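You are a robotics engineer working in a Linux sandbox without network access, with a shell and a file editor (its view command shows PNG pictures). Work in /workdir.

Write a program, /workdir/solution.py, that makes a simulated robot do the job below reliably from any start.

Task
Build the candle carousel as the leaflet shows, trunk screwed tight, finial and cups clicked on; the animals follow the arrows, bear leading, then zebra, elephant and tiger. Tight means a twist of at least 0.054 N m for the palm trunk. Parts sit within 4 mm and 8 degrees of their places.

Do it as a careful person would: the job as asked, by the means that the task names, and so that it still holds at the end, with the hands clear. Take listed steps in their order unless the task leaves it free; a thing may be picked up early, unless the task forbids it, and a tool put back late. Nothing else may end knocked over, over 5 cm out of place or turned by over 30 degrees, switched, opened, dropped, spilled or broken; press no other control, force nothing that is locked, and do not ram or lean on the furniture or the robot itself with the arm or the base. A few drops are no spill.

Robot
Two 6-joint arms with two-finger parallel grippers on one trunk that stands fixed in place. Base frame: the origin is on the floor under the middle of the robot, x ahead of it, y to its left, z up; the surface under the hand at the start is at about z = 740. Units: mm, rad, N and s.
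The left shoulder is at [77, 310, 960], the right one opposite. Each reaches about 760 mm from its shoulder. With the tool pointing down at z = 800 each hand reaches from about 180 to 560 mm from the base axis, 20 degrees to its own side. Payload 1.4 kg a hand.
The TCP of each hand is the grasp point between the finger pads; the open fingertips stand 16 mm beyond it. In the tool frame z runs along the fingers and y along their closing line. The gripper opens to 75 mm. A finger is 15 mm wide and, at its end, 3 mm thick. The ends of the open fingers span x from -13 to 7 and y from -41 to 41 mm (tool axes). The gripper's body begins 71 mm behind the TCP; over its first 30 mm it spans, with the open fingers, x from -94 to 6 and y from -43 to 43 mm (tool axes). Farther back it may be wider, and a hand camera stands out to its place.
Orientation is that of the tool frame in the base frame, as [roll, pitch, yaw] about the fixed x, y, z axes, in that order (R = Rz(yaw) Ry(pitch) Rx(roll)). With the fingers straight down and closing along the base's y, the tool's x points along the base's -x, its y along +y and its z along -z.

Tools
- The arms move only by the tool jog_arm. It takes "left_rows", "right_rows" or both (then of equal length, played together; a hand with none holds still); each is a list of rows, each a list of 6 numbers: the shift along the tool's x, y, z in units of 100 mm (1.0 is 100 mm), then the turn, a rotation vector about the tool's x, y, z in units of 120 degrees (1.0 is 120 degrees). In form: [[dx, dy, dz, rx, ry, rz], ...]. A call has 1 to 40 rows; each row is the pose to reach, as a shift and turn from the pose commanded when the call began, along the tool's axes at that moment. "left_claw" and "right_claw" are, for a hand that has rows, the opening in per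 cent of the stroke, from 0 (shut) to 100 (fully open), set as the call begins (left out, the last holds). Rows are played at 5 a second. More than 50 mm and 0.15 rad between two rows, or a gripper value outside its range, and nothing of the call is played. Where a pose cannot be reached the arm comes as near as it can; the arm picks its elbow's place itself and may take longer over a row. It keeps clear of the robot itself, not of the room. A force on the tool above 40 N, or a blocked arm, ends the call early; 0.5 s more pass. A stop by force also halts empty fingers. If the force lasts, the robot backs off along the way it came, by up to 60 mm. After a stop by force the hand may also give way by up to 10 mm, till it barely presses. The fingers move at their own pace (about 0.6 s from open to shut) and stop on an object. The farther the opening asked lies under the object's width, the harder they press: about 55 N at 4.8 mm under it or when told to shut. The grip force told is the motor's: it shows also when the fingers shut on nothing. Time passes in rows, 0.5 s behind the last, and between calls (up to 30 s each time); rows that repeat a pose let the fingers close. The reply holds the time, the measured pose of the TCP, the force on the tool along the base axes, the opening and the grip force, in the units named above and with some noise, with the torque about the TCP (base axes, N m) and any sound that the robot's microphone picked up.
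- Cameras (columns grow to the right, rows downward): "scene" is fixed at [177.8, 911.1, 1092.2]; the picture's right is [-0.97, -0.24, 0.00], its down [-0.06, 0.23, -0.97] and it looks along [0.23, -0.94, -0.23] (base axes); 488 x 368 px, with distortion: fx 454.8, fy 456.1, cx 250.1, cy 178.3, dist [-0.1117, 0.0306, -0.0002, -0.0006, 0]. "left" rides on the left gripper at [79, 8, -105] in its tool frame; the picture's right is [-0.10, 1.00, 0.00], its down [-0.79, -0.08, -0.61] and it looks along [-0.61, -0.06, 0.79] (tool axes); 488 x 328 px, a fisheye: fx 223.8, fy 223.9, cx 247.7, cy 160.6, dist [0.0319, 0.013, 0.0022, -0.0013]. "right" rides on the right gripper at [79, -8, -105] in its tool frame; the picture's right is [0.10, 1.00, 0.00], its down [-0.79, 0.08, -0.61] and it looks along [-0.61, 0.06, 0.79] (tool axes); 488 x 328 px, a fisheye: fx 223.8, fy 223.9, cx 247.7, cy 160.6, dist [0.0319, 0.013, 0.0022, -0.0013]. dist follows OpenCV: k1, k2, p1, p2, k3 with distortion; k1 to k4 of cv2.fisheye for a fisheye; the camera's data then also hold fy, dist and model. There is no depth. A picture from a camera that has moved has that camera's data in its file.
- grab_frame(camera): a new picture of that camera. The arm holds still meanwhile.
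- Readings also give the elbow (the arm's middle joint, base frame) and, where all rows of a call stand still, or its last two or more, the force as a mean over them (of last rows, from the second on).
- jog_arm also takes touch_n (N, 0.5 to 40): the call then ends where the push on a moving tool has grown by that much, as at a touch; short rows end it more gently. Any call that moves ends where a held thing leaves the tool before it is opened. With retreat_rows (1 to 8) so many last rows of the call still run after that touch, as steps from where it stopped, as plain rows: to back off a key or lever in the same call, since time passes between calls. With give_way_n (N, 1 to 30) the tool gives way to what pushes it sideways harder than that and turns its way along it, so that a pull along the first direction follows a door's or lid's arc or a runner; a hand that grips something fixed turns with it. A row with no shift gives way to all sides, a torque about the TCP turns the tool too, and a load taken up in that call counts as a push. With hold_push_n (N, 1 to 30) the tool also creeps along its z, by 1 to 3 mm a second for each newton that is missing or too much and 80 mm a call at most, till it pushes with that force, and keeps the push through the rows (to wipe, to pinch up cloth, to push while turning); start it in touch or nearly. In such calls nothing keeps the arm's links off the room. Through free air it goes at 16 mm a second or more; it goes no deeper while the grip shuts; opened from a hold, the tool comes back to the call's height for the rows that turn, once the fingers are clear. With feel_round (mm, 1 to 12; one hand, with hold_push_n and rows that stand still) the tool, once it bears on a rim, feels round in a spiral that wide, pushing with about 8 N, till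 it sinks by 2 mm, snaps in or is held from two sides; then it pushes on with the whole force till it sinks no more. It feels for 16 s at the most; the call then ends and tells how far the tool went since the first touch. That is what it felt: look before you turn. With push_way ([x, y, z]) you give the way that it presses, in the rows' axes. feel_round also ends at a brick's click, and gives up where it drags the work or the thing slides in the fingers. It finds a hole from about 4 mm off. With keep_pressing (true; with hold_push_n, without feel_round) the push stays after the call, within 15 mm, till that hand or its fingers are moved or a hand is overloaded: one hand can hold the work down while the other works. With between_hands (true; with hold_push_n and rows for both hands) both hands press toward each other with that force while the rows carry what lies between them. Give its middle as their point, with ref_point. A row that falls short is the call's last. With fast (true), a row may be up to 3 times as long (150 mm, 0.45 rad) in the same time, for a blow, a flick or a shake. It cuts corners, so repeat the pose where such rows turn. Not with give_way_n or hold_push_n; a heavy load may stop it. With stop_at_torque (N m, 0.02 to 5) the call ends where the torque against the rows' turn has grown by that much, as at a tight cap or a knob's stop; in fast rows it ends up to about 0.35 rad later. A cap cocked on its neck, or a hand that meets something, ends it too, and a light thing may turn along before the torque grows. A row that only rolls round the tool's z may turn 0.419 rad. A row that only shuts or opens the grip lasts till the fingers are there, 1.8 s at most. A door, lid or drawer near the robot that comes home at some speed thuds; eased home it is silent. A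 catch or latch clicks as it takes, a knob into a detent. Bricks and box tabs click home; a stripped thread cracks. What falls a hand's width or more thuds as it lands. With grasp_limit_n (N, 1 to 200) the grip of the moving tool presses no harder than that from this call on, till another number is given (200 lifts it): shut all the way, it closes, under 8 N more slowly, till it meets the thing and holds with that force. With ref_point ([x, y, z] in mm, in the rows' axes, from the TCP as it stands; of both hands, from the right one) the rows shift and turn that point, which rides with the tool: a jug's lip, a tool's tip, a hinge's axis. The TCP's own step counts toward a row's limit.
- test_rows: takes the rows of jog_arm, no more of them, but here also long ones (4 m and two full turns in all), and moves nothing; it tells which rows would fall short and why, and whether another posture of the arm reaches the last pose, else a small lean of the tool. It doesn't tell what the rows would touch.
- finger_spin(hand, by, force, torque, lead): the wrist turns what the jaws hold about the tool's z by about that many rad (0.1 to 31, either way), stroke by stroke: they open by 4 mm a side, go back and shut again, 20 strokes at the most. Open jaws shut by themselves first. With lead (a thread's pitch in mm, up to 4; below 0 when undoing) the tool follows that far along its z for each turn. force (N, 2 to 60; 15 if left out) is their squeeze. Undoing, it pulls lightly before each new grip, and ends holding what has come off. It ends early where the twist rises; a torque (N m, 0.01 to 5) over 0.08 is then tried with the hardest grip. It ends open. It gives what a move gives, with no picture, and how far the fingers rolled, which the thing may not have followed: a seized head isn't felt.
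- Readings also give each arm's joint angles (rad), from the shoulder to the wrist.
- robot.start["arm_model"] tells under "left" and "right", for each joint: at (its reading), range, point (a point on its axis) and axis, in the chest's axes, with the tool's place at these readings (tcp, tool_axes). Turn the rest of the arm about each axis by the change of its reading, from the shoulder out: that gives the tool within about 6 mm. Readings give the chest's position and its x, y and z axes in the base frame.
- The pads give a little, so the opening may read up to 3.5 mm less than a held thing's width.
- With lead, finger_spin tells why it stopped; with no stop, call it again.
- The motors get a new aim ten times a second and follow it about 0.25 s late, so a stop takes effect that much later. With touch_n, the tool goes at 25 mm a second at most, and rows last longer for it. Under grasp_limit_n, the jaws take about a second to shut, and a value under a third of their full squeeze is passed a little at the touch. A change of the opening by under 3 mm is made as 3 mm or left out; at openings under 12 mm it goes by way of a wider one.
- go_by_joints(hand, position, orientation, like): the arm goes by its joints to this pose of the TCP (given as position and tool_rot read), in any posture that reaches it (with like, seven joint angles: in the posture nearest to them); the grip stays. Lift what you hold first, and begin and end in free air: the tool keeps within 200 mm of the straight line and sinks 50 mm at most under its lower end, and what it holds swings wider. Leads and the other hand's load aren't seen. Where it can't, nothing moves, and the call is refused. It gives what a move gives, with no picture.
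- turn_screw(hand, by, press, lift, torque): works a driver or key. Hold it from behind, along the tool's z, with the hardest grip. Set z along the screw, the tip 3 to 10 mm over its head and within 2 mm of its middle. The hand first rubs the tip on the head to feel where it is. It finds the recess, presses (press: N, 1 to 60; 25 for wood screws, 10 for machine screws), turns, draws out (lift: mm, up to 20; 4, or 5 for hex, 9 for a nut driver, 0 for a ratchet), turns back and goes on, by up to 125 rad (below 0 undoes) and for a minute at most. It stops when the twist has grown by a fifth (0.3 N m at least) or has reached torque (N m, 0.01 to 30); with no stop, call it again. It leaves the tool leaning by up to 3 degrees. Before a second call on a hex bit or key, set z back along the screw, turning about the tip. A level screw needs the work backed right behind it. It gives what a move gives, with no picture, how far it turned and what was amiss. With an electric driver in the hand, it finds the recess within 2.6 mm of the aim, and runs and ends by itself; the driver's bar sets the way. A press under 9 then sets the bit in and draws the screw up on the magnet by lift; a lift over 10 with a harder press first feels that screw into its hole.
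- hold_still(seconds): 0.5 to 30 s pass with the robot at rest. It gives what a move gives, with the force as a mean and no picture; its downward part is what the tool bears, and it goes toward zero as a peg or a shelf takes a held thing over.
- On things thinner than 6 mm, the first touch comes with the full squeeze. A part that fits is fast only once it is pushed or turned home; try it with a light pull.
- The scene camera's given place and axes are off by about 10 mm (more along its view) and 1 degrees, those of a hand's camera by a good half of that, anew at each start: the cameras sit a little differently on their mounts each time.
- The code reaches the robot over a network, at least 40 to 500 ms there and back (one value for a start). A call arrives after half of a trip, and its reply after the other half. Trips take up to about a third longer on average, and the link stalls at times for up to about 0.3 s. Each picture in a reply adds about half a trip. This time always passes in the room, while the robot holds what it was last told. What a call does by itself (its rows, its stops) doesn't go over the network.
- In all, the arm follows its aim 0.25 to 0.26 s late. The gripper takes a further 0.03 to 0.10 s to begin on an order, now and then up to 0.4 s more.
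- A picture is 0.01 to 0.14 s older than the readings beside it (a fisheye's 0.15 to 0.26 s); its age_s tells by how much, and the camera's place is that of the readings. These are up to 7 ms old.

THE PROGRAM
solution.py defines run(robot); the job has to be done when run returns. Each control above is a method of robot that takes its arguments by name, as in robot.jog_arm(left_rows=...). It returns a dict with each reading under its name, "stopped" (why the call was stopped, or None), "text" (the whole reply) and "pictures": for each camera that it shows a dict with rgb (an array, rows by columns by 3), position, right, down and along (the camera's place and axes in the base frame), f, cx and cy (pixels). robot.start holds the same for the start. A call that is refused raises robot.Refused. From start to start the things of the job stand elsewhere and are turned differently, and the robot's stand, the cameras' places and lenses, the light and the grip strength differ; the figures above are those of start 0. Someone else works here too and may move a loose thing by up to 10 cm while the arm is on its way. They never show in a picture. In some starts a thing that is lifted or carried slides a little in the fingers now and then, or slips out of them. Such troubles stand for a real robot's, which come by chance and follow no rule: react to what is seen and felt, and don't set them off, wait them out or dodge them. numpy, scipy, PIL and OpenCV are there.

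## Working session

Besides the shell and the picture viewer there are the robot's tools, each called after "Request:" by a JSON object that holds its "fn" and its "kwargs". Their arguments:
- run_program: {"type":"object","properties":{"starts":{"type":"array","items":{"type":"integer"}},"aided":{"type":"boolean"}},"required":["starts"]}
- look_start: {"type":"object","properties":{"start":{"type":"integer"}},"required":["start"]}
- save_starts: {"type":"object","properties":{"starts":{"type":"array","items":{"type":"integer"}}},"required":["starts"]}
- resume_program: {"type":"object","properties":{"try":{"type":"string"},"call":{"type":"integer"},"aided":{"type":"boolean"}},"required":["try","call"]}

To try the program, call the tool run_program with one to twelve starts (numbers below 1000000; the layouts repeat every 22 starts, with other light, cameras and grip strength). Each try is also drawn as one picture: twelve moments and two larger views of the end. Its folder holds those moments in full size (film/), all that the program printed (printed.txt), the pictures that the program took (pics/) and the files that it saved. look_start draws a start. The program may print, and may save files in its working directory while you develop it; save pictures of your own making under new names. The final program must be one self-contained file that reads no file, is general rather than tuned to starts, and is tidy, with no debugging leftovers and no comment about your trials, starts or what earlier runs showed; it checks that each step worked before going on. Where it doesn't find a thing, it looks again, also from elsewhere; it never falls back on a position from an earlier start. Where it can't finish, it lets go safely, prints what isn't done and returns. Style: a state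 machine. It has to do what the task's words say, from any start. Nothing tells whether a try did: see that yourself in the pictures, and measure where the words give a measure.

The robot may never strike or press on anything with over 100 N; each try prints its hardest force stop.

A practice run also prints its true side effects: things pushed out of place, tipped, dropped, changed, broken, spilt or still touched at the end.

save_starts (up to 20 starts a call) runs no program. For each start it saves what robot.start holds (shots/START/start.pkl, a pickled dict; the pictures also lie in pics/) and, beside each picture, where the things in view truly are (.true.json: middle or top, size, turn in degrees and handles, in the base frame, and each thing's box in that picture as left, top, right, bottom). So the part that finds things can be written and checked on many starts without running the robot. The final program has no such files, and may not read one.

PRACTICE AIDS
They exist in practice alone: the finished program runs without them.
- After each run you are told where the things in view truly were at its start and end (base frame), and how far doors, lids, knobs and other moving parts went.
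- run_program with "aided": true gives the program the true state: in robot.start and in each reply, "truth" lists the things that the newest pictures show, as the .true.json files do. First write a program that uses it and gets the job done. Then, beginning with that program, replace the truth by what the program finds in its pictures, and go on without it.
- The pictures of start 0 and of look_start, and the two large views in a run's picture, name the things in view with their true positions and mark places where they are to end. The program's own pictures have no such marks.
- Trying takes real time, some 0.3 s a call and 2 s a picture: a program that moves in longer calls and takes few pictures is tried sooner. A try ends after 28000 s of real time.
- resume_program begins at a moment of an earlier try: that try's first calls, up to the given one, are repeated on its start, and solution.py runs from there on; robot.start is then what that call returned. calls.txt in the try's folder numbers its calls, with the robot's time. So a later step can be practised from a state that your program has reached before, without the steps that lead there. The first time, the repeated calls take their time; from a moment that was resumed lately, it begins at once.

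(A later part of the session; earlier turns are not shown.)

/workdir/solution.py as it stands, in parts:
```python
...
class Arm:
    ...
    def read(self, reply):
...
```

```bash
cd /workdir && cat opt.json && ls -la solution.py && wc -l solution.py src/*.py && python -c "import ast;ast.parse(open('solution.py').read())" && cat mk.sh && cat src/x_debug.py
```

```text
{'drop':0.1,'most':3,'w':{'cup':1.6,'collar':2.0,'candle':0.5,'trunk':0.7,'crown':0.4,'fan':0.7,'finial':0.4,'turntable':0.7}}
-rw-r--r-- 1 agent agent 154634 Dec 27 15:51 solution.py
  2861 solution.py
   142 src/a_kin.py
   135 src/b_cam.py
   137 src/c_cal.py
   244 src/d_parts.py
   175 src/e_fit.py
    64 src/e_paint.py
   270 src/e_see.py
   213 src/f_arm.py
   300 src/g_room.py
   327 src/h_plan.py
   141 src/j_stock.py
   317 src/k_hand.py
   315 src/m_main.py
    80 src/x_debug.py
  5721 total
#!/bin/bash
cd /workdir
if [ "$1" = final ]; then cat src/[a-w]_*.py | grep -v '^ *trace(' | grep -v '# DBG$' > solution.py; else (cat src/[a-w]_*.py src/x_debug.py $2; echo "OPT=$(cat opt.json)") > solution.py; fi
python3 -m py_compile solution.py && echo built $(wc -l < solution.py)


# ---- debugging harness
import pickle,time,os,json,traceback,sys
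np.set_printoptions(precision=1,suppress=True,linewidth=220)
class X: drops=0; calls=0; truth={}; all=None; log=None; shots=[]; B=None; t=0; state=''
def trace(*w):
    if w[0] in('peck','gripped','lowered to') and X.all:
        a=X.B.hand.arm; nm=X.B.part.name; T=[t for t in X.all if t['name'].split()[-1]==nm]
        if T: t=min(T,key=lambda t:norm(np.array(t['centre'])-a.tcp)); w=(*w[:-1],'|T',t['centre'],t['tilt'],(a.load() if a.held else X.B.part).middle(),w[-1])
    if X.log: print('  %d'%X.calls,*[('%.2f'%x if isinstance(x,float) else x) for x in w],file=X.log,flush=True)
_print=print
def print(*w,**k):
    _print(*w,**k)
    if not k and X.log: _print('!! %d'%X.calls,*w,file=X.log,flush=True)
def yp(R): return '%d/%d'%(np.degrees(bearing(np.cross(R[:,1],UP))),np.degrees(np.arctan2(-R[2,0],-R[2,2])))
class Spy:
    def __init__(s,robot): s.r=robot; s.start=robot.start; s.Refused=robot.Refused
    def __getattr__(s,name):
        def f(**kw):
            r=getattr(s.r,name)(**kw); X.calls+=1; X.t=r.get('t',X.t)
            if r.get('truth'): X.all=r['truth']
            if r.get('stopped') or r.get('heard') or 'out of reach' in r.get('text',''): trace('CALL',name,r.get('stopped'),r.get('heard'),[l for l in r['text'].split('\n') if 'reach' in l])
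            return r
        return f
_look=Arm.look
def look(a):
    sh=_look(a); sh.call=X.calls; sh.truth=X.all; sh.state=X.state; sh.held=next((b.load() for b in X.B.room.arms if b.held),None); w=[(b.tcp,b.tool,b.width) for b in X.B.room.arms if b.held]; sh.pic=len(X.shots)
    X.shots.append(dict(side=sh.side,joints=sh.joints,width=sh.width,tag=X.state,call=X.calls,truth=X.all,slack=sh.slack,worker=w,held=flat(sh.held) if sh.held else None,things=[(t.name,t.position,t.axes) for t in X.B.room.things])); np.save('s%03d.npy'%X.calls,sh.rgb); return sh
Arm.look=look
def flat(t,things=()):
    d={k:v for k,v in vars(t).items() if k not in('shape','seat','gripped')}
    if t.seat: d['seat']={**vars(t.seat),'host':things.index(t.seat.host)}
    return d
def unflat(ds):
    T=[Thing(d['name'],d['position']) for d in ds]
    for t,d in zip(T,ds):
        vars(t).update(d)
        if d.get('seat'):
            t.seat=Seat.__new__(Seat); vars(t.seat).update(d['seat']); t.seat.host=T[d['seat']['host']]
            t.shape=SEATED_SHAPES.get(t.name,t.shape)
    return T
def dump(B):
    room=B.room
    pickle.dump(dict(calls=X.calls,things=[flat(t,room.things) for t in room.things],clutter=(room.clutter.heights,room.clutter.front),side=B.hand.arm.side,last_seen=B.last_seen,
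        arms=[{k:(vars(v) if k=='calibration' else v) for k,v in vars(a).items() if k not in('link','held')} for a in room.arms]),open('m%d.pkl'%X.calls,'wb'))
def restore(room,d):
    room.things=unflat(d['things']); C=room.clutter=Clutter.__new__(Clutter); C.heights,C.front=d['clutter']
    zs=np.arange(C.CORNER[2],C.END[2],C.CELL); C.field=np.float32(ndimage.distance_transform_edt(zs-TABLE>C.heights[...,None])-0.5)*C.CELL
    for a,v in zip(room.arms,d['arms']): v=dict(v); vars(a.calibration).update(v.pop('calibration')); vars(a).update(v)
OPT={}
_travel=Hand.travel
def travel(h,joints,width):
    a=h.arm
    if OPT.get('drop') and a.held and not hasattr(a.held,'rolled'):
        a.held.rolled=True; rng=np.random.default_rng()
        if rng.random()<OPT['drop']*OPT.get('w',{}).get(a.held.name,1) and X.drops<OPT.get('most',4):
            X.drops+=1; path=Route(h.room,a,joints,width).path(); k=rng.integers(2,8); a.follow(path[:k],learn=False)
            trace('INJECT drop',a.held.name,a.load().middle(),'row',k,len(path)); w=a.width; a.grip(w+9); a.link.call('hold_still',seconds=0.5); a.grip(0); raise Trouble('the held thing left the tool (injected)')
    return _travel(h,joints,width)
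Hand.travel=travel
def run(robot):
    X.log=open('log.txt','w'); B=X.B=Builder(Spy(robot)); opt=OPT; t0=time.process_time()
    def spy(name):
        f=getattr(B,name)
        def g():
            X.state=name
            if name=='choose':
                dump(B)
                if opt.get('until') and sum(bool(p.seat) and (p.fast or p.name not in PROUD) for p in B.room.things)>=opt['until']: return None
            else: _print('%d t%.0f cpu%.0f'%(X.calls,X.t,time.process_time()-t0),name.upper(),B.part.name if B.part else '',file=X.log,flush=True)
            return f()
        g.__name__=name; setattr(B,name,g)
    for n in 'survey choose plan pick set_down insert verify look_again click screw tow search find_carousel recover inspect finish'.split(): spy(n)
    if robot.start['t']>5:
        d=pickle.load(open('/workdir/runs/%s.pkl'%opt['resume'],'rb')); restore(B.room,d); X.calls=d['calls']; B.hand=B.hands[d['side']]; B.last_seen=d['last_seen']; B.survey=B.choose
    try: B.run()
    except Exception: _print(traceback.format_exc(),file=X.log); raise
    finally:
        pickle.dump((X.shots,{a.side:vars(a.calibration) for a in B.room.arms}),open('shots2.pkl','wb')); trace('END t%.0f cpu%.0f'%(X.t,time.process_time()-t0))
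```

Request:
{"fn": "run_program", "kwargs": {"starts": [124,125,126,127,128,129,130,131,133,135,136,137], "aided": true}}

```text
start 124: the program ran to its end; ended at 1916 s after 1042 calls; force stops 0; side effects: none; picture: runs/057_start124/film.png
truly, at the start (base frame, mm): carousel base middle [483.0, -215.0, 770.0], turned -90.0 degrees; brass collar middle [301.0, -138.0, 748.0], turned 44.0 degrees; carousel turntable middle [617.0, -386.0, 761.0], turned -180.0 degrees; wooden tiger middle [477.0, 90.0, 758.0], turned 107.0 degrees; wooden elephant middle [351.0, -206.0, 760.0], turned 67.0 degrees; wooden zebra middle [342.0, -451.0, 763.0], turned -79.0 degrees; wooden bear middle [418.0, 80.0, 758.0], turned -163.0 degrees; palm crown middle [324.0, -335.0, 751.0], turned 113.0 degrees; carousel fan middle [456.0, -446.0, 754.0], turned 110.0 degrees; thin red candle middle [347.0, 17.0, 779.0], turned 80.0 degrees; thin red candle middle [396.0, 9.0, 779.0], turned 80.0 degrees; thin red candle middle [445.0, 1.0, 779.0], turned 80.0 degrees; thin red candle middle [495.0, -7.0, 779.0], turned 80.0 degrees; palm trunk middle [541.0, -66.0, 813.0], turned 80.0 degrees; brass finial middle [663.0, 23.0, 750.0], turned 144.0 degrees; candle cup middle [625.0, -278.0, 755.0], turned -122.0 degrees
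truly, at the end (base frame, mm): carousel base middle [482.0, -213.0, 770.0], turned -89.0 degrees; carousel turntable middle [482.0, -213.0, 795.0], turned 27.0 degrees; wooden tiger middle [499.0, -245.0, 796.0], turned 26.0 degrees; wooden elephant middle [513.0, -196.0, 798.0], turned 116.0 degrees; wooden zebra middle [464.0, -182.0, 801.0], turned -153.0 degrees; wooden bear middle [451.0, -231.0, 796.0], turned -63.0 degrees; palm crown middle [481.0, -213.0, 889.0], turned 127.0 degrees; carousel fan middle [482.0, -213.0, 914.0], turned 137.0 degrees; thin red candle middle [536.0, -157.0, 803.0], turned 20.0 degrees; thin red candle middle [538.0, -268.0, 803.0], turned 40.0 degrees; thin red candle middle [425.0, -159.0, 803.0], turned 42.0 degrees; thin red candle middle [428.0, -270.0, 803.0], turned 72.0 degrees; palm trunk middle [482.0, -213.0, 873.0], turned -154.0 degrees; brass finial middle [482.0, -213.0, 942.0], turned 113.0 degrees; candle cup middle [428.0, -270.0, 773.0], turned -108.0 degrees; candle cup middle [536.0, -157.0, 773.0], turned 96.0 degrees
the carousel is built

start 125: the program ran to its end; ended at 1628 s after 1091 calls; force stops 0; side effects: none; picture: runs/057_start125/film.png
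truly, at the start (base frame, mm): carousel base middle [433.0, -115.0, 770.0], turned -90.0 degrees; brass collar middle [232.0, -42.0, 748.0], turned -82.0 degrees; carousel turntable middle [493.0, -322.0, 761.0], turned 178.0 degrees; wooden tiger middle [299.0, -26.0, 758.0], turned 132.0 degrees; wooden elephant middle [261.0, 75.0, 760.0], turned -72.0 degrees; wooden zebra middle [228.0, -137.0, 763.0], turned 168.0 degrees; wooden bear middle [292.0, -93.0, 758.0], turned 159.0 degrees; palm crown middle [254.0, -206.0, 751.0], turned -166.0 degrees; carousel fan middle [326.0, -343.0, 754.0], turned 172.0 degrees; thin red candle middle [332.0, 97.0, 779.0], turned 93.0 degrees; thin red candle middle [382.0, 99.0, 779.0], turned 93.0 degrees; thin red candle middle [432.0, 102.0, 779.0], turned 93.0 degrees; thin red candle middle [482.0, 104.0, 779.0], turned 93.0 degrees; palm trunk middle [539.0, 57.0, 813.0], turned 93.0 degrees; brass finial middle [557.0, -93.0, 750.0], turned -19.0 degrees; candle cup middle [371.0, 209.0, 755.0], turned -111.0 degrees
truly, at the end (base frame, mm): carousel base middle [432.0, -114.0, 770.0], turned -89.0 degrees; carousel turntable middle [432.0, -114.0, 795.0], turned -43.0 degrees; wooden tiger middle [406.0, -90.0, 796.0], turned -133.0 degrees; wooden elephant middle [410.0, -142.0, 798.0], turned -43.0 degrees; wooden zebra middle [461.0, -137.0, 801.0], turned 48.0 degrees; wooden bear middle [455.0, -86.0, 796.0], turned 137.0 degrees; palm crown middle [432.0, -114.0, 889.0], turned -135.0 degrees; carousel fan middle [432.0, -115.0, 914.0], turned -152.0 degrees; thin red candle middle [488.0, -168.0, 803.0], turned -137.0 degrees; thin red candle middle [378.0, -170.0, 803.0], turned 74.0 degrees; thin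 red candle middle [376.0, -60.0, 803.0], turned 44.0 degrees; thin red candle middle [487.0, -59.0, 803.0], turned 13.0 degrees; palm trunk middle [432.0, -114.0, 873.0], turned -130.0 degrees; brass finial middle [432.0, -114.0, 942.0], turned -126.0 degrees; candle cup middle [488.0, -169.0, 773.0], turned -65.0 degrees; candle cup middle [487.0, -58.0, 773.0], turned 48.0 degrees
insert: the held thing left the tool (injected)
the collar has slipped out of the fingers
insert: the held thing left the tool (injected)
the cup has slipped out of the fingers
pick: the cup is not where it was
the carousel is built

start 126: the program ran to its end; ended at 1892 s after 1211 calls; force stops 0; side effects: none; picture: runs/057_start126/film.png
truly, at the start (base frame, mm): carousel base middle [533.0, -115.0, 770.0], turned -90.0 degrees; brass collar middle [335.0, -381.0, 748.0], turned -83.0 degrees; carousel turntable middle [621.0, -296.0, 761.0], turned -78.0 degrees; wooden tiger middle [451.0, 193.0, 758.0], turned 84.0 degrees; wooden elephant middle [331.0, -170.0, 760.0], turned 143.0 degrees; wooden zebra middle [374.0, -50.0, 763.0], turned -8.0 degrees; wooden bear middle [682.0, -14.0, 758.0], turned 175.0 degrees; palm crown middle [366.0, -254.0, 751.0], turned 105.0 degrees; carousel fan middle [487.0, -336.0, 754.0], turned 91.0 degrees; thin red candle middle [460.0, 115.0, 779.0], turned 89.0 degrees; thin red candle middle [510.0, 114.0, 779.0], turned 89.0 degrees; thin red candle middle [560.0, 112.0, 779.0], turned 89.0 degrees; thin red candle middle [610.0, 111.0, 779.0], turned 89.0 degrees; palm trunk middle [664.0, 60.0, 813.0], turned 89.0 degrees; brass finial middle [662.0, -50.0, 750.0], turned 55.0 degrees; candle cup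 middle [351.0, 17.0, 755.0], turned 31.0 degrees
truly, at the end (base frame, mm): carousel base middle [496.0, -140.0, 770.0], turned -90.0 degrees; carousel turntable middle [496.0, -140.0, 795.0], turned 127.0 degrees; wooden tiger middle [474.0, -112.0, 796.0], turned -143.0 degrees; wooden elephant middle [469.0, -163.0, 798.0], turned -53.0 degrees; wooden zebra middle [519.0, -167.0, 801.0], turned 38.0 degrees; wooden bear middle [523.0, -116.0, 796.0], turned 127.0 degrees; palm crown middle [496.0, -140.0, 889.0], turned 129.0 degrees; carousel fan middle [496.0, -140.0, 914.0], turned 115.0 degrees; thin red candle middle [441.0, -195.0, 803.0], turned 71.0 degrees; thin red candle middle [441.0, -84.0, 803.0], turned 39.0 degrees; thin red candle middle [551.0, -84.0, 803.0], turned 19.0 degrees; thin red candle middle [551.0, -194.0, 803.0], turned 127.0 degrees; palm trunk middle [496.0, -140.0, 873.0], turned -122.0 degrees; brass finial middle [496.0, -140.0, 942.0], turned 121.0 degrees; candle cup middle [551.0, -195.0, 773.0], turned 148.0 degrees; candle cup middle [441.0, -85.0, 773.0], turned -67.0 degrees
pick: no room for the right hand at the finial
the carousel is built

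start 127: the program ran to its end; ended at 2312 s after 1242 calls; force stops 0; side effects: none; picture: runs/057_start127/film.png
truly, at the start (base frame, mm): carousel base middle [584.0, -91.0, 770.0], turned -86.0 degrees; brass collar middle [682.0, -417.0, 748.0], turned 32.0 degrees; carousel turntable middle [638.0, -328.0, 761.0], turned -95.0 degrees; wooden tiger middle [330.0, 6.0, 758.0], turned -21.0 degrees; wooden elephant middle [353.0, 57.0, 760.0], turned 84.0 degrees; wooden zebra middle [418.0, -46.0, 763.0], turned -87.0 degrees; wooden bear middle [427.0, -182.0, 758.0], turned 130.0 degrees; palm crown middle [381.0, -262.0, 751.0], turned 105.0 degrees; carousel fan middle [473.0, -371.0, 754.0], turned 100.0 degrees; thin red candle middle [443.0, 110.0, 779.0], turned 90.0 degrees; thin red candle middle [493.0, 110.0, 779.0], turned 90.0 degrees; thin red candle middle [543.0, 110.0, 779.0], turned 90.0 degrees; thin red candle middle [593.0, 110.0, 779.0], turned 90.0 degrees; palm trunk middle [648.0, 60.0, 813.0], turned 90.0 degrees; candle cup middle [619.0, 194.0, 755.0], turned 33.0 degrees; candle cup middle [365.0, -160.0, 755.0], turned 68.0 degrees
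truly, at the end (base frame, mm): carousel base middle [503.0, -168.0, 770.0], turned -84.0 degrees; carousel turntable middle [503.0, -168.0, 795.0], turned 36.0 degrees; wooden tiger middle [532.0, -147.0, 796.0], turned 125.0 degrees; wooden elephant middle [481.0, -140.0, 798.0], turned -144.0 degrees; wooden zebra middle [475.0, -191.0, 801.0], turned -55.0 degrees; wooden bear middle [526.0, -196.0, 796.0], turned 36.0 degrees; palm crown middle [503.0, -168.0, 889.0], turned 123.0 degrees; carousel fan middle [503.0, -169.0, 914.0], turned 130.0 degrees; thin red candle middle [552.0, -107.0, 803.0], turned 17.0 degrees; thin red candle middle [442.0, -120.0, 803.0], turned 46.0 degrees; thin red candle middle [454.0, -229.0, 803.0], turned 85.0 degrees; thin red candle middle [563.0, -217.0, 803.0], turned 127.0 degrees; palm trunk middle [503.0, -168.0, 873.0], turned -113.0 degrees; brass finial middle [503.0, -168.0, 942.0], turned -177.0 degrees; candle cup middle [454.0, -229.0, 773.0], turned -22.0 degrees; candle cup middle [442.0, -120.0, 773.0], turned 98.0 degrees
pick: the cup is not where it was
insert: no room for the left hand at the cup
pick: the fingers shut to 26 mm on the cup
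insert: the held thing left the tool (injected)
the candle has slipped out of the fingers
the carousel is built

start 128: the program ran to its end; ended at 1795 s after 1162 calls; force stops 0; side effects: none; picture: runs/057_start128/film.png
truly, at the start (base frame, mm): carousel base middle [417.0, -148.0, 770.0], turned 172.0 degrees; brass collar middle [357.0, 48.0, 748.0], turned 80.0 degrees; carousel turntable middle [602.0, -379.0, 761.0], turned -60.0 degrees; wooden tiger middle [282.0, -173.0, 758.0], turned -88.0 degrees; wooden elephant middle [385.0, 158.0, 760.0], turned 177.0 degrees; wooden zebra middle [477.0, -294.0, 763.0], turned -10.0 degrees; wooden bear middle [335.0, -13.0, 758.0], turned -1.0 degrees; palm crown middle [291.0, -318.0, 751.0], turned 81.0 degrees; carousel fan middle [429.0, -405.0, 754.0], turned 97.0 degrees; thin red candle middle [410.0, 66.0, 779.0], turned 87.0 degrees; thin red candle middle [460.0, 64.0, 779.0], turned 87.0 degrees; thin red candle middle [510.0, 61.0, 779.0], turned 87.0 degrees; thin red candle middle [560.0, 59.0, 779.0], turned 87.0 degrees; palm trunk middle [612.0, 6.0, 813.0], turned 87.0 degrees; candle cup middle [339.0, 108.0, 755.0], turned 163.0 degrees; candle cup middle [273.0, -14.0, 755.0], turned -162.0 degrees
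truly, at the end (base frame, mm): carousel base middle [515.0, -144.0, 770.0], turned 172.0 degrees; carousel turntable middle [515.0, -144.0, 795.0], turned 131.0 degrees; wooden tiger middle [489.0, -168.0, 796.0], turned -49.0 degrees; wooden elephant middle [541.0, -169.0, 798.0], turned 42.0 degrees; wooden zebra middle [542.0, -118.0, 801.0], turned 131.0 degrees; wooden bear middle [490.0, -118.0, 796.0], turned -139.0 degrees; palm crown middle [515.0, -143.0, 889.0], turned 151.0 degrees; carousel fan middle [515.0, -144.0, 914.0], turned 131.0 degrees; thin red candle middle [578.0, -97.0, 803.0], turned 28.0 degrees; thin red candle middle [562.0, -206.0, 803.0], turned 119.0 degrees; thin red candle middle [469.0, -81.0, 803.0], turned 51.0 degrees; thin red candle middle [453.0, -190.0, 803.0], turned 78.0 degrees; palm trunk middle [515.0, -144.0, 873.0], turned -121.0 degrees; candle cup middle [578.0, -97.0, 773.0], turned 136.0 degrees; candle cup middle [469.0, -81.0, 773.0], turned -141.0 degrees; candle cup middle [453.0, -190.0, 773.0], turned 167.0 degrees
insert: the base is not where it was
insert: no room for the right hand at the cup
the carousel is built

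start 129: the program ran to its end; ended at 1493 s after 746 calls; force stops 0; side effects: none; picture: runs/057_start129/film.png
truly, at the start (base frame, mm): carousel base middle [555.0, -116.0, 770.0], turned 167.0 degrees; brass collar middle [359.0, -59.0, 748.0], turned -89.0 degrees; carousel turntable middle [661.0, -323.0, 761.0], turned 17.0 degrees; wooden tiger middle [357.0, 8.0, 758.0], turned 125.0 degrees; wooden elephant middle [363.0, 76.0, 760.0], turned 8.0 degrees; wooden zebra middle [397.0, 200.0, 763.0], turned 31.0 degrees; wooden bear middle [314.0, 173.0, 758.0], turned -93.0 degrees; palm crown middle [374.0, -270.0, 751.0], turned 113.0 degrees; carousel fan middle [498.0, -338.0, 754.0], turned 84.0 degrees; thin red candle middle [428.0, 87.0, 779.0], turned 92.0 degrees; thin red candle middle [478.0, 89.0, 779.0], turned 92.0 degrees; thin red candle middle [528.0, 90.0, 779.0], turned 92.0 degrees; thin red candle middle [578.0, 92.0, 779.0], turned 92.0 degrees; palm trunk middle [635.0, 44.0, 813.0], turned 92.0 degrees; brass finial middle [670.0, 143.0, 750.0], turned 2.0 degrees; candle cup middle [430.0, 149.0, 755.0], turned -72.0 degrees
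truly, at the end (base frame, mm): carousel base middle [555.0, -116.0, 770.0], turned 167.0 degrees; carousel turntable middle [555.0, -116.0, 795.0], turned 67.0 degrees; wooden tiger middle [357.0, 10.0, 758.0], turned 129.0 degrees; wooden elephant middle [363.0, 76.0, 760.0], turned 8.0 degrees; wooden zebra middle [367.0, -42.0, 747.0], turned -107.0 degrees; wooden bear middle [567.0, -82.0, 796.0], turned 156.0 degrees; palm crown middle [374.0, -270.0, 751.0], turned 113.0 degrees; carousel fan middle [498.0, -338.0, 754.0], turned 84.0 degrees; thin red candle middle [428.0, 87.0, 779.0], turned 92.0 degrees; thin red candle middle [478.0, 89.0, 779.0], turned 92.0 degrees; thin red candle middle [528.0, 90.0, 779.0], turned 92.0 degrees; thin red candle middle [578.0, 92.0, 779.0], turned 92.0 degrees; palm trunk middle [635.0, 44.0, 813.0], turned 92.0 degrees; brass finial middle [670.0, 143.0, 750.0], turned 2.0 degrees; candle cup middle [411.0, 164.0, 755.0], turned 46.0 degrees; candle cup middle [516.0, 177.0, 755.0], turned 23.0 degrees
insert: the held thing left the tool (injected)
the zebra has slipped out of the fingers
pick: the zebra is not where it was
set_down: no room for the left hand at the zebra
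pick: the fingers shut to 0 mm on the zebra
pick: the zebra is not where it was
pick: the fingers shut to 0 mm on the zebra
pick: the zebra is not where it was
pick: the fingers shut to 0 mm on the zebra
pick: the zebra is not where it was
pick: the fingers shut to 0 mm on the zebra
pick: the zebra is not where it was
pick: no room for the right hand at the zebra
pick: the zebra is not where it was
pick: no room for the right hand at the zebra
not done: zebra, elephant, tiger, trunk, crown, fan, finial, cup, cup, cup, cup, candle, candle, candle, candle

start 130: the program ran to its end; ended at 2061 s after 1045 calls; force stops 0; side effects: none; picture: runs/057_start130/film.png
truly, at the start (base frame, mm): carousel base middle [567.0, -124.0, 770.0], turned -1.0 degrees; brass collar middle [359.0, -178.0, 748.0], turned 130.0 degrees; carousel turntable middle [626.0, -300.0, 761.0], turned 175.0 degrees; wooden tiger middle [542.0, 149.0, 758.0], turned -120.0 degrees; wooden elephant middle [342.0, 129.0, 760.0], turned -18.0 degrees; wooden zebra middle [346.0, 66.0, 763.0], turned 47.0 degrees; wooden bear middle [413.0, 135.0, 758.0], turned 27.0 degrees; palm crown middle [341.0, -382.0, 751.0], turned 63.0 degrees; carousel fan middle [472.0, -407.0, 754.0], turned 95.0 degrees; thin red candle middle [432.0, 68.0, 779.0], turned 89.0 degrees; thin red candle middle [482.0, 67.0, 779.0], turned 89.0 degrees; thin red candle middle [532.0, 66.0, 779.0], turned 89.0 degrees; thin red candle middle [582.0, 65.0, 779.0], turned 89.0 degrees; palm trunk middle [636.0, 14.0, 813.0], turned 89.0 degrees; brass finial middle [689.0, 72.0, 750.0], turned 158.0 degrees; candle cup middle [405.0, -101.0, 755.0], turned 94.0 degrees
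truly, at the end (base frame, mm): carousel base middle [501.0, -155.0, 770.0], turned -9.0 degrees; brass collar middle [501.0, -155.0, 766.0], turned 99.0 degrees; carousel turntable middle [501.0, -155.0, 795.0], turned -67.0 degrees; wooden tiger middle [468.0, -170.0, 796.0], turned -67.0 degrees; wooden elephant middle [516.0, -188.0, 798.0], turned 24.0 degrees; wooden zebra middle [533.0, -139.0, 801.0], turned 113.0 degrees; wooden bear middle [485.0, -123.0, 796.0], turned -157.0 degrees; palm crown middle [501.0, -155.0, 889.0], turned 94.0 degrees; carousel fan middle [501.0, -155.0, 914.0], turned 120.0 degrees; thin red candle middle [432.0, 68.0, 779.0], turned 89.0 degrees; thin red candle middle [482.0, 67.0, 779.0], turned 89.0 degrees; thin red candle middle [532.0, 65.0, 779.0], turned 89.0 degrees; thin red candle middle [582.0, 64.0, 779.0], turned 89.0 degrees; palm trunk middle [501.0, -155.0, 873.0], turned -138.0 degrees; brass finial middle [501.0, -155.0, 942.0], turned 178.0 degrees; candle cup middle [438.0, -201.0, 773.0], turned 74.0 degrees
verify: the turntable is not where it was
insert: the held thing left the tool (injected)
the cup has slipped out of the fingers
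set_down: the held thing left the tool (injected)
the cup has slipped out of the fingers
look_again: the base is not where it was
find_carousel: the base is not where it was
find_carousel: the base is not where it was
find_carousel: the base is not where it was
find_carousel: the base is not where it was
find_carousel: the base is not where it was
find_carousel: the base is not where it was
find_carousel: the base is not where it was
find_carousel: the base is not where it was
find_carousel: the base is not where it was
find_carousel: the base is not where it was
find_carousel: the base is not where it was
find_carousel: the base is not where it was
find_carousel: the base is not where it was
find_carousel: the base is not where it was
find_carousel: the base is not where it was
find_carousel: the base is not where it was
not done: cup, candle, candle, candle, candle

start 131: the program ran to its end; ended at 1254 s after 612 calls; force stops 0; side effects: none; picture: runs/057_start131/film.png
truly, at the start (base frame, mm): carousel base middle [531.0, -161.0, 770.0], turned -88.0 degrees; brass collar middle [338.0, -84.0, 748.0], turned 179.0 degrees; carousel turntable middle [638.0, -347.0, 761.0], turned -76.0 degrees; wooden tiger middle [363.0, -151.0, 758.0], turned 114.0 degrees; wooden elephant middle [452.0, 147.0, 760.0], turned 45.0 degrees; wooden zebra middle [318.0, -225.0, 763.0], turned 88.0 degrees; wooden bear middle [525.0, 122.0, 758.0], turned -18.0 degrees; palm crown middle [331.0, -327.0, 751.0], turned 33.0 degrees; carousel fan middle [486.0, -402.0, 754.0], turned 90.0 degrees; thin red candle middle [429.0, 58.0, 779.0], turned 84.0 degrees; thin red candle middle [479.0, 53.0, 779.0], turned 84.0 degrees; thin red candle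 middle [529.0, 48.0, 779.0], turned 84.0 degrees; thin red candle middle [579.0, 43.0, 779.0], turned 84.0 degrees; palm trunk middle [628.0, -12.0, 813.0], turned 84.0 degrees; brass finial middle [681.0, -175.0, 750.0], turned -70.0 degrees; candle cup middle [586.0, 147.0, 755.0], turned -46.0 degrees
truly, at the end (base frame, mm): carousel base middle [531.0, -161.0, 770.0], turned -88.0 degrees; carousel turntable middle [531.0, -161.0, 795.0], turned -29.0 degrees; wooden tiger middle [363.0, -151.0, 758.0], turned 114.0 degrees; wooden elephant middle [452.0, 147.0, 760.0], turned 45.0 degrees; wooden zebra middle [440.0, -306.0, 756.0], turned -25.0 degrees; wooden bear middle [499.0, -146.0, 796.0], turned -120.0 degrees; palm crown middle [331.0, -327.0, 751.0], turned 33.0 degrees; carousel fan middle [486.0, -402.0, 754.0], turned 90.0 degrees; thin red candle middle [429.0, 58.0, 779.0], turned 84.0 degrees; thin red candle middle [479.0, 53.0, 779.0], turned 84.0 degrees; thin red candle middle [529.0, 48.0, 779.0], turned 84.0 degrees; thin red candle middle [579.0, 43.0, 779.0], turned 84.0 degrees; palm trunk middle [628.0, -12.0, 813.0], turned 84.0 degrees; brass finial middle [681.0, -175.0, 750.0], turned -70.0 degrees; candle cup middle [586.0, 147.0, 755.0], turned -46.0 degrees; candle cup middle [360.0, -18.0, 755.0], turned 94.0 degrees
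insert: the held thing left the tool (injected)
the zebra has slipped out of the fingers
pick: no room for the right hand at the zebra
pick: the fingers shut to 0 mm on the zebra
pick: the zebra is not where it was
pick: the zebra is not where it was
pick: the zebra is not where it was
pick: no room for the right hand at the zebra
pick: the zebra is not where it was
not done: zebra, elephant, tiger, trunk, crown, fan, finial, cup, cup, cup, cup, candle, candle, candle, candle

start 133: the program ran to its end; ended at 2001 s after 1288 calls; force stops 0; side effects: none; picture: runs/057_start133/film.png
truly, at the start (base frame, mm): carousel base middle [533.0, -115.0, 770.0], turned -90.0 degrees; brass collar middle [387.0, -69.0, 748.0], turned 5.0 degrees; carousel turntable middle [649.0, -323.0, 761.0], turned 143.0 degrees; wooden tiger middle [705.0, -144.0, 758.0], turned -90.0 degrees; wooden elephant middle [391.0, -5.0, 760.0], turned 88.0 degrees; wooden zebra middle [366.0, -197.0, 763.0], turned 148.0 degrees; wooden bear middle [372.0, -135.0, 758.0], turned 81.0 degrees; palm crown middle [356.0, -275.0, 751.0], turned 81.0 degrees; carousel fan middle [483.0, -344.0, 754.0], turned 92.0 degrees; thin red candle middle [443.0, 110.0, 779.0], turned 90.0 degrees; thin red candle middle [493.0, 110.0, 779.0], turned 90.0 degrees; thin red candle middle [543.0, 110.0, 779.0], turned 90.0 degrees; thin red candle middle [593.0, 110.0, 779.0], turned 90.0 degrees; palm trunk middle [648.0, 60.0, 813.0], turned 90.0 degrees; brass finial middle [443.0, 177.0, 750.0], turned 121.0 degrees; candle cup middle [744.0, 87.0, 755.0], turned 102.0 degrees
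truly, at the end (base frame, mm): carousel base middle [495.0, -141.0, 770.0], turned -92.0 degrees; carousel turntable middle [495.0, -141.0, 795.0], turned -60.0 degrees; wooden tiger middle [477.0, -111.0, 796.0], turned -150.0 degrees; wooden elephant middle [466.0, -161.0, 798.0], turned -60.0 degrees; wooden zebra middle [515.0, -171.0, 801.0], turned 31.0 degrees; wooden bear middle [525.0, -121.0, 796.0], turned 120.0 degrees; palm crown middle [495.0, -141.0, 889.0], turned 101.0 degrees; carousel fan middle [495.0, -142.0, 914.0], turned 116.0 degrees; thin red candle middle [552.0, -88.0, 803.0], turned 39.0 degrees; thin red candle middle [442.0, -84.0, 803.0], turned 49.0 degrees; thin red candle middle [438.0, -194.0, 803.0], turned 66.0 degrees; thin red candle middle [548.0, -198.0, 803.0], turned 128.0 degrees; palm trunk middle [495.0, -141.0, 873.0], turned -128.0 degrees; brass finial middle [495.0, -141.0, 942.0], turned 151.0 degrees; candle cup middle [548.0, -198.0, 773.0], turned 48.0 degrees; candle cup middle [552.0, -88.0, 773.0], turned 162.0 degrees
pick: the cup is not where it was
insert: no room for the left hand at the cup
insert: the held thing left the tool (injected)
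the cup has slipped out of the fingers
the carousel is built

start 135: the program ran to its end; ended at 1538 s after 949 calls; force stops 0; side effects: none; picture: runs/057_start135/film.png
truly, at the start (base frame, mm): carousel base middle [562.0, -134.0, 770.0], turned -179.0 degrees; brass collar middle [350.0, -154.0, 748.0], turned 176.0 degrees; carousel turntable middle [627.0, -386.0, 761.0], turned -66.0 degrees; wooden tiger middle [438.0, 146.0, 758.0], turned 133.0 degrees; wooden elephant middle [342.0, 52.0, 760.0], turned -77.0 degrees; wooden zebra middle [423.0, -130.0, 763.0], turned 58.0 degrees; wooden bear middle [399.0, -275.0, 758.0], turned 110.0 degrees; palm crown middle [346.0, -383.0, 751.0], turned -70.0 degrees; carousel fan middle [478.0, -410.0, 754.0], turned 100.0 degrees; thin red candle middle [443.0, 60.0, 779.0], turned 90.0 degrees; thin red candle middle [493.0, 60.0, 779.0], turned 90.0 degrees; thin red candle middle [543.0, 60.0, 779.0], turned 90.0 degrees; thin red candle middle [593.0, 60.0, 779.0], turned 90.0 degrees; palm trunk middle [648.0, 10.0, 813.0], turned 90.0 degrees; brass finial middle [659.0, 106.0, 750.0], turned -18.0 degrees; candle cup middle [384.0, -41.0, 755.0], turned -65.0 degrees
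truly, at the end (base frame, mm): carousel base middle [502.0, -179.0, 770.0], turned -180.0 degrees; carousel turntable middle [501.0, -179.0, 795.0], turned 116.0 degrees; wooden tiger middle [470.0, -195.0, 796.0], turned -64.0 degrees; wooden elephant middle [518.0, -210.0, 798.0], turned 26.0 degrees; wooden zebra middle [533.0, -161.0, 801.0], turned 116.0 degrees; wooden bear middle [484.0, -148.0, 796.0], turned -154.0 degrees; palm crown middle [502.0, -178.0, 889.0], turned -33.0 degrees; carousel fan middle [502.0, -179.0, 914.0], turned 128.0 degrees; thin red candle middle [443.0, 60.0, 779.0], turned 90.0 degrees; thin red candle middle [493.0, 60.0, 779.0], turned 90.0 degrees; thin red candle middle [543.0, 60.0, 779.0], turned 90.0 degrees; thin red candle middle [593.0, 60.0, 779.0], turned 90.0 degrees; palm trunk middle [501.0, -179.0, 873.0], turned -133.0 degrees; candle cup middle [446.0, -124.0, 773.0], turned -66.0 degrees; candle cup middle [557.0, -233.0, 773.0], turned 147.0 degrees; candle cup middle [447.0, -234.0, 773.0], turned 21.0 degrees
pick: no room for the left hand at the bear
pick: no room for the left hand at the cup
pick: no room for the left hand at the cup
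plan: no hand can bring the cup to its place
plan: no hand can bring the cup to its place
plan: no hand can bring the cup to its place
plan: no hand can bring the cup to its place
plan: no hand can bring the cup to its place
plan: no hand can bring the cup to its place
plan: no hand can bring the cup to its place
plan: no hand can bring the cup to its place
plan: no hand can bring the cup to its place
plan: no hand can bring the cup to its place
plan: no hand can bring the cup to its place
plan: no hand can bring the cup to its place
plan: no hand can bring the cup to its place
plan: no hand can bring the cup to its place
plan: no hand can bring the cup to its place
plan: no hand can bring the cup to its place
not done: cup, candle, candle, candle, candle

start 136: the program ran to its end; ended at 1080 s after 556 calls; force stops 0; side effects: none; picture: runs/057_start136/film.png
truly, at the start (base frame, mm): carousel base middle [573.0, -123.0, 770.0], turned -89.0 degrees; brass collar middle [556.0, -255.0, 748.0], turned -131.0 degrees; carousel turntable middle [686.0, -362.0, 761.0], turned -77.0 degrees; wooden tiger middle [454.0, 182.0, 758.0], turned 82.0 degrees; wooden elephant middle [385.0, -14.0, 760.0], turned -113.0 degrees; wooden zebra middle [420.0, -338.0, 763.0], turned 133.0 degrees; wooden bear middle [384.0, 103.0, 758.0], turned -11.0 degrees; palm crown middle [421.0, -227.0, 751.0], turned -97.0 degrees; carousel fan middle [530.0, -362.0, 754.0], turned 95.0 degrees; thin red candle middle [451.0, 117.0, 779.0], turned 86.0 degrees; thin red candle middle [501.0, 113.0, 779.0], turned 86.0 degrees; thin red candle middle [551.0, 110.0, 779.0], turned 86.0 degrees; thin red candle middle [601.0, 106.0, 779.0], turned 86.0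 degrees; palm trunk middle [652.0, 52.0, 813.0], turned 86.0 degrees; brass finial middle [728.0, -174.0, 750.0], turned -75.0 degrees; candle cup middle [375.0, -76.0, 755.0], turned 101.0 degrees
truly, at the end (base frame, mm): carousel base middle [573.0, -123.0, 770.0], turned -89.0 degrees; carousel turntable middle [573.0, -123.0, 795.0], turned -25.0 degrees; wooden tiger middle [454.0, 182.0, 758.0], turned 82.0 degrees; wooden elephant middle [385.0, -14.0, 760.0], turned -113.0 degrees; wooden zebra middle [420.0, -338.0, 763.0], turned 133.0 degrees; wooden bear middle [507.0, 21.0, 760.0], turned 117.0 degrees; palm crown middle [421.0, -227.0, 751.0], turned -97.0 degrees; carousel fan middle [530.0, -362.0, 754.0], turned 95.0 degrees; thin red candle middle [451.0, 117.0, 779.0], turned 86.0 degrees; thin red candle middle [501.0, 113.0, 779.0], turned 86.0 degrees; thin red candle middle [551.0, 110.0, 779.0], turned 86.0 degrees; thin red candle middle [601.0, 106.0, 779.0], turned 86.0 degrees; palm trunk middle [652.0, 52.0, 813.0], turned 86.0 degrees; brass finial middle [728.0, -174.0, 750.0], turned -75.0 degrees; candle cup middle [375.0, -76.0, 755.0], turned 101.0 degrees; candle cup middle [567.0, 195.0, 755.0], turned -99.0 degrees
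insert: the held thing left the tool (injected)
the bear has slipped out of the fingers
not done: bear, zebra, elephant, tiger, trunk, crown, fan, finial, cup, cup, cup, cup, candle, candle, candle, candle

start 137: the program ran to its end; ended at 1972 s after 1278 calls; force stops 0; side effects: none; picture: runs/057_start137/film.png
truly, at the start (base frame, mm): carousel base middle [533.0, -115.0, 770.0], turned -90.0 degrees; brass collar middle [330.0, -66.0, 748.0], turned 66.0 degrees; carousel turntable middle [639.0, -297.0, 761.0], turned -78.0 degrees; wooden tiger middle [393.0, -49.0, 758.0], turned 99.0 degrees; wooden elephant middle [348.0, 158.0, 760.0], turned -55.0 degrees; wooden zebra middle [321.0, 30.0, 763.0], turned 88.0 degrees; wooden bear middle [388.0, -145.0, 758.0], turned 34.0 degrees; palm crown middle [376.0, -209.0, 751.0], turned -180.0 degrees; carousel fan middle [489.0, -347.0, 754.0], turned 93.0 degrees; thin red candle middle [443.0, 110.0, 779.0], turned 90.0 degrees; thin red candle middle [493.0, 110.0, 779.0], turned 90.0 degrees; thin red candle middle [543.0, 110.0, 779.0], turned 90.0 degrees; thin red candle middle [593.0, 110.0, 779.0], turned 90.0 degrees; palm trunk middle [648.0, 60.0, 813.0], turned 90.0 degrees; brass finial middle [542.0, 21.0, 750.0], turned 170.0 degrees; candle cup middle [442.0, 192.0, 755.0], turned -74.0 degrees
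truly, at the end (base frame, mm): carousel base middle [495.0, -140.0, 770.0], turned -89.0 degrees; carousel turntable middle [495.0, -140.0, 795.0], turned 128.0 degrees; wooden tiger middle [467.0, -162.0, 796.0], turned -52.0 degrees; wooden elephant middle [519.0, -167.0, 798.0], turned 38.0 degrees; wooden zebra middle [522.0, -116.0, 801.0], turned 128.0 degrees; wooden bear middle [471.0, -113.0, 796.0], turned -142.0 degrees; palm crown middle [494.0, -140.0, 889.0], turned 177.0 degrees; carousel fan middle [495.0, -140.0, 914.0], turned 121.0 degrees; thin red candle middle [549.0, -83.0, 803.0], turned 32.0 degrees; thin red candle middle [438.0, -85.0, 803.0], turned 42.0 degrees; thin red candle middle [441.0, -196.0, 803.0], turned 80.0 degrees; thin red candle middle [551.0, -194.0, 803.0], turned 130.0 degrees; palm trunk middle [495.0, -140.0, 873.0], turned -119.0 degrees; brass finial middle [495.0, -140.0, 942.0], turned 152.0 degrees; candle cup middle [549.0, -83.0, 773.0], turned -159.0 degrees; candle cup middle [438.0, -86.0, 773.0], turned 116.0 degrees
insert: the held thing left the tool (injected)
the elephant has slipped out of the fingers
insert: the held thing left the tool (injected)
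the tiger has slipped out of the fingers
insert: the held thing left the tool (injected)
the cup has slipped out of the fingers
set_down: stopped in row 4 (left hand): the held thing left the tool; the commanded pose is now the measured one
the cup has slipped out of the fingers
the carousel is built
```

```bash
cd /workdir && cp -r src src_old8 && ls runs | tail -14 && for s in 129 131 136 130 135; do echo == $s; grep -n '^!!\|INJECT' runs/057_start$s/log.txt | head -30; done
```

```text
056_start122
056_start123
057_start124
057_start125
057_start126
057_start127
057_start128
057_start129
057_start130
057_start131
057_start133
057_start135
057_start136
057_start137
== 129
91:  217 INJECT drop zebra [432.1 154.7 869.9] row 4 13
92:!! 220 insert: the held thing left the tool (injected)
94:!! 221 the zebra has slipped out of the fingers
119:!! 271 pick: the zebra is not where it was
135:!! 302 set_down: no room for the left hand at the zebra
152:!! 362 pick: the fingers shut to 0 mm on the zebra
158:!! 372 pick: the zebra is not where it was
172:!! 398 pick: the fingers shut to 0 mm on the zebra
179:!! 413 pick: the zebra is not where it was
208:!! 518 pick: the fingers shut to 0 mm on the zebra
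215:!! 531 pick: the zebra is not where it was
228:!! 561 pick: the fingers shut to 0 mm on the zebra
235:!! 574 pick: the zebra is not where it was
246:!! 596 pick: no room for the right hand at the zebra
262:!! 636 pick: the zebra is not where it was
295:!! 713 pick: no room for the right hand at the zebra
308:!! 746 not done: zebra, elephant, tiger, trunk, crown, fan, finial, cup, cup, cup, cup, candle, candle, candle, candle
== 131
92:  233 INJECT drop zebra [ 407.9 -212.3  833.7] row 5 11
93:!! 236 insert: the held thing left the tool (injected)
95:!! 237 the zebra has slipped out of the fingers
105:!! 261 pick: no room for the right hand at the zebra
111:!! 281 pick: the fingers shut to 0 mm on the zebra
118:!! 294 pick: the zebra is not where it was
131:!! 315 pick: the zebra is not where it was
144:!! 336 pick: the zebra is not where it was
157:!! 357 pick: no room for the right hand at the zebra
172:!! 396 pick: the zebra is not where it was
229:!! 612 not done: zebra, elephant, tiger, trunk, crown, fan, finial, cup, cup, cup, cup, candle, candle, candle, candle
== 136
65:  157 INJECT drop bear [525.3 -39.2 836.9] row 7 10
66:!! 160 insert: the held thing left the tool (injected)
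68:!! 161 the bear has slipped out of the fingers
179:!! 556 not done: bear, zebra, elephant, tiger, trunk, crown, fan, finial, cup, cup, cup, cup, candle, candle, candle, candle
== 130
172:!! 423 verify: the turntable is not where it was
316:  746 INJECT drop cup [477.2 -99.  821.7] row 5 3
317:!! 749 insert: the held thing left the tool (injected)
319:!! 750 the cup has slipped out of the fingers
414:  972 INJECT drop cup [435.6  39.9 839.7] row 5 10
415:!! 975 set_down: the held thing left the tool (injected)
417:!! 976 the cup has slipped out of the fingers
445:!! 1027 look_again: the base is not where it was
449:!! 1028 find_carousel: the base is not where it was
453:!! 1029 find_carousel: the base is not where it was
457:!! 1030 find_carousel: the base is not where it was
461:!! 1031 find_carousel: the base is not where it was
465:!! 1032 find_carousel: the base is not where it was
469:!! 1033 find_carousel: the base is not where it was
473:!! 1034 find_carousel: the base is not where it was
477:!! 1035 find_carousel: the base is not where it was
481:!! 1036 find_carousel: the base is not where it was
485:!! 1037 find_carousel: the base is not where it was
489:!! 1038 find_carousel: the base is not where it was
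493:!! 1039 find_carousel: the base is not where it was
497:!! 1040 find_carousel: the base is not where it was
501:!! 1041 find_carousel: the base is not where it was
505:!! 1042 find_carousel: the base is not where it was
509:!! 1043 find_carousel: the base is not where it was
511:!! 1045 not done: cup, candle, candle, candle, candle
== 135
62:!! 154 pick: no room for the left hand at the bear
393:!! 925 pick: no room for the left hand at the cup
399:!! 931 pick: no room for the left hand at the cup
403:!! 932 plan: no hand can bring the cup to its place
407:!! 933 plan: no hand can bring the cup to its place
411:!! 934 plan: no hand can bring the cup to its place
415:!! 935 plan: no hand can bring the cup to its place
419:!! 936 plan: no hand can bring the cup to its place
423:!! 937 plan: no hand can bring the cup to its place
427:!! 938 plan: no hand can bring the cup to its place
431:!! 939 plan: no hand can bring the cup to its place
435:!! 940 plan: no hand can bring the cup to its place
439:!! 941 plan: no hand can bring the cup to its place
443:!! 942 plan: no hand can bring the cup to its place
447:!! 943 plan: no hand can bring the cup to its place
451:!! 944 plan: no hand can bring the cup to its place
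455:!! 945 plan: no hand can bring the cup to its place
459:!! 946 plan: no hand can bring the cup to its place
463:!! 947 plan: no hand can bring the cup to its place
465:!! 949 not done: cup, candle, candle, candle, candle
```

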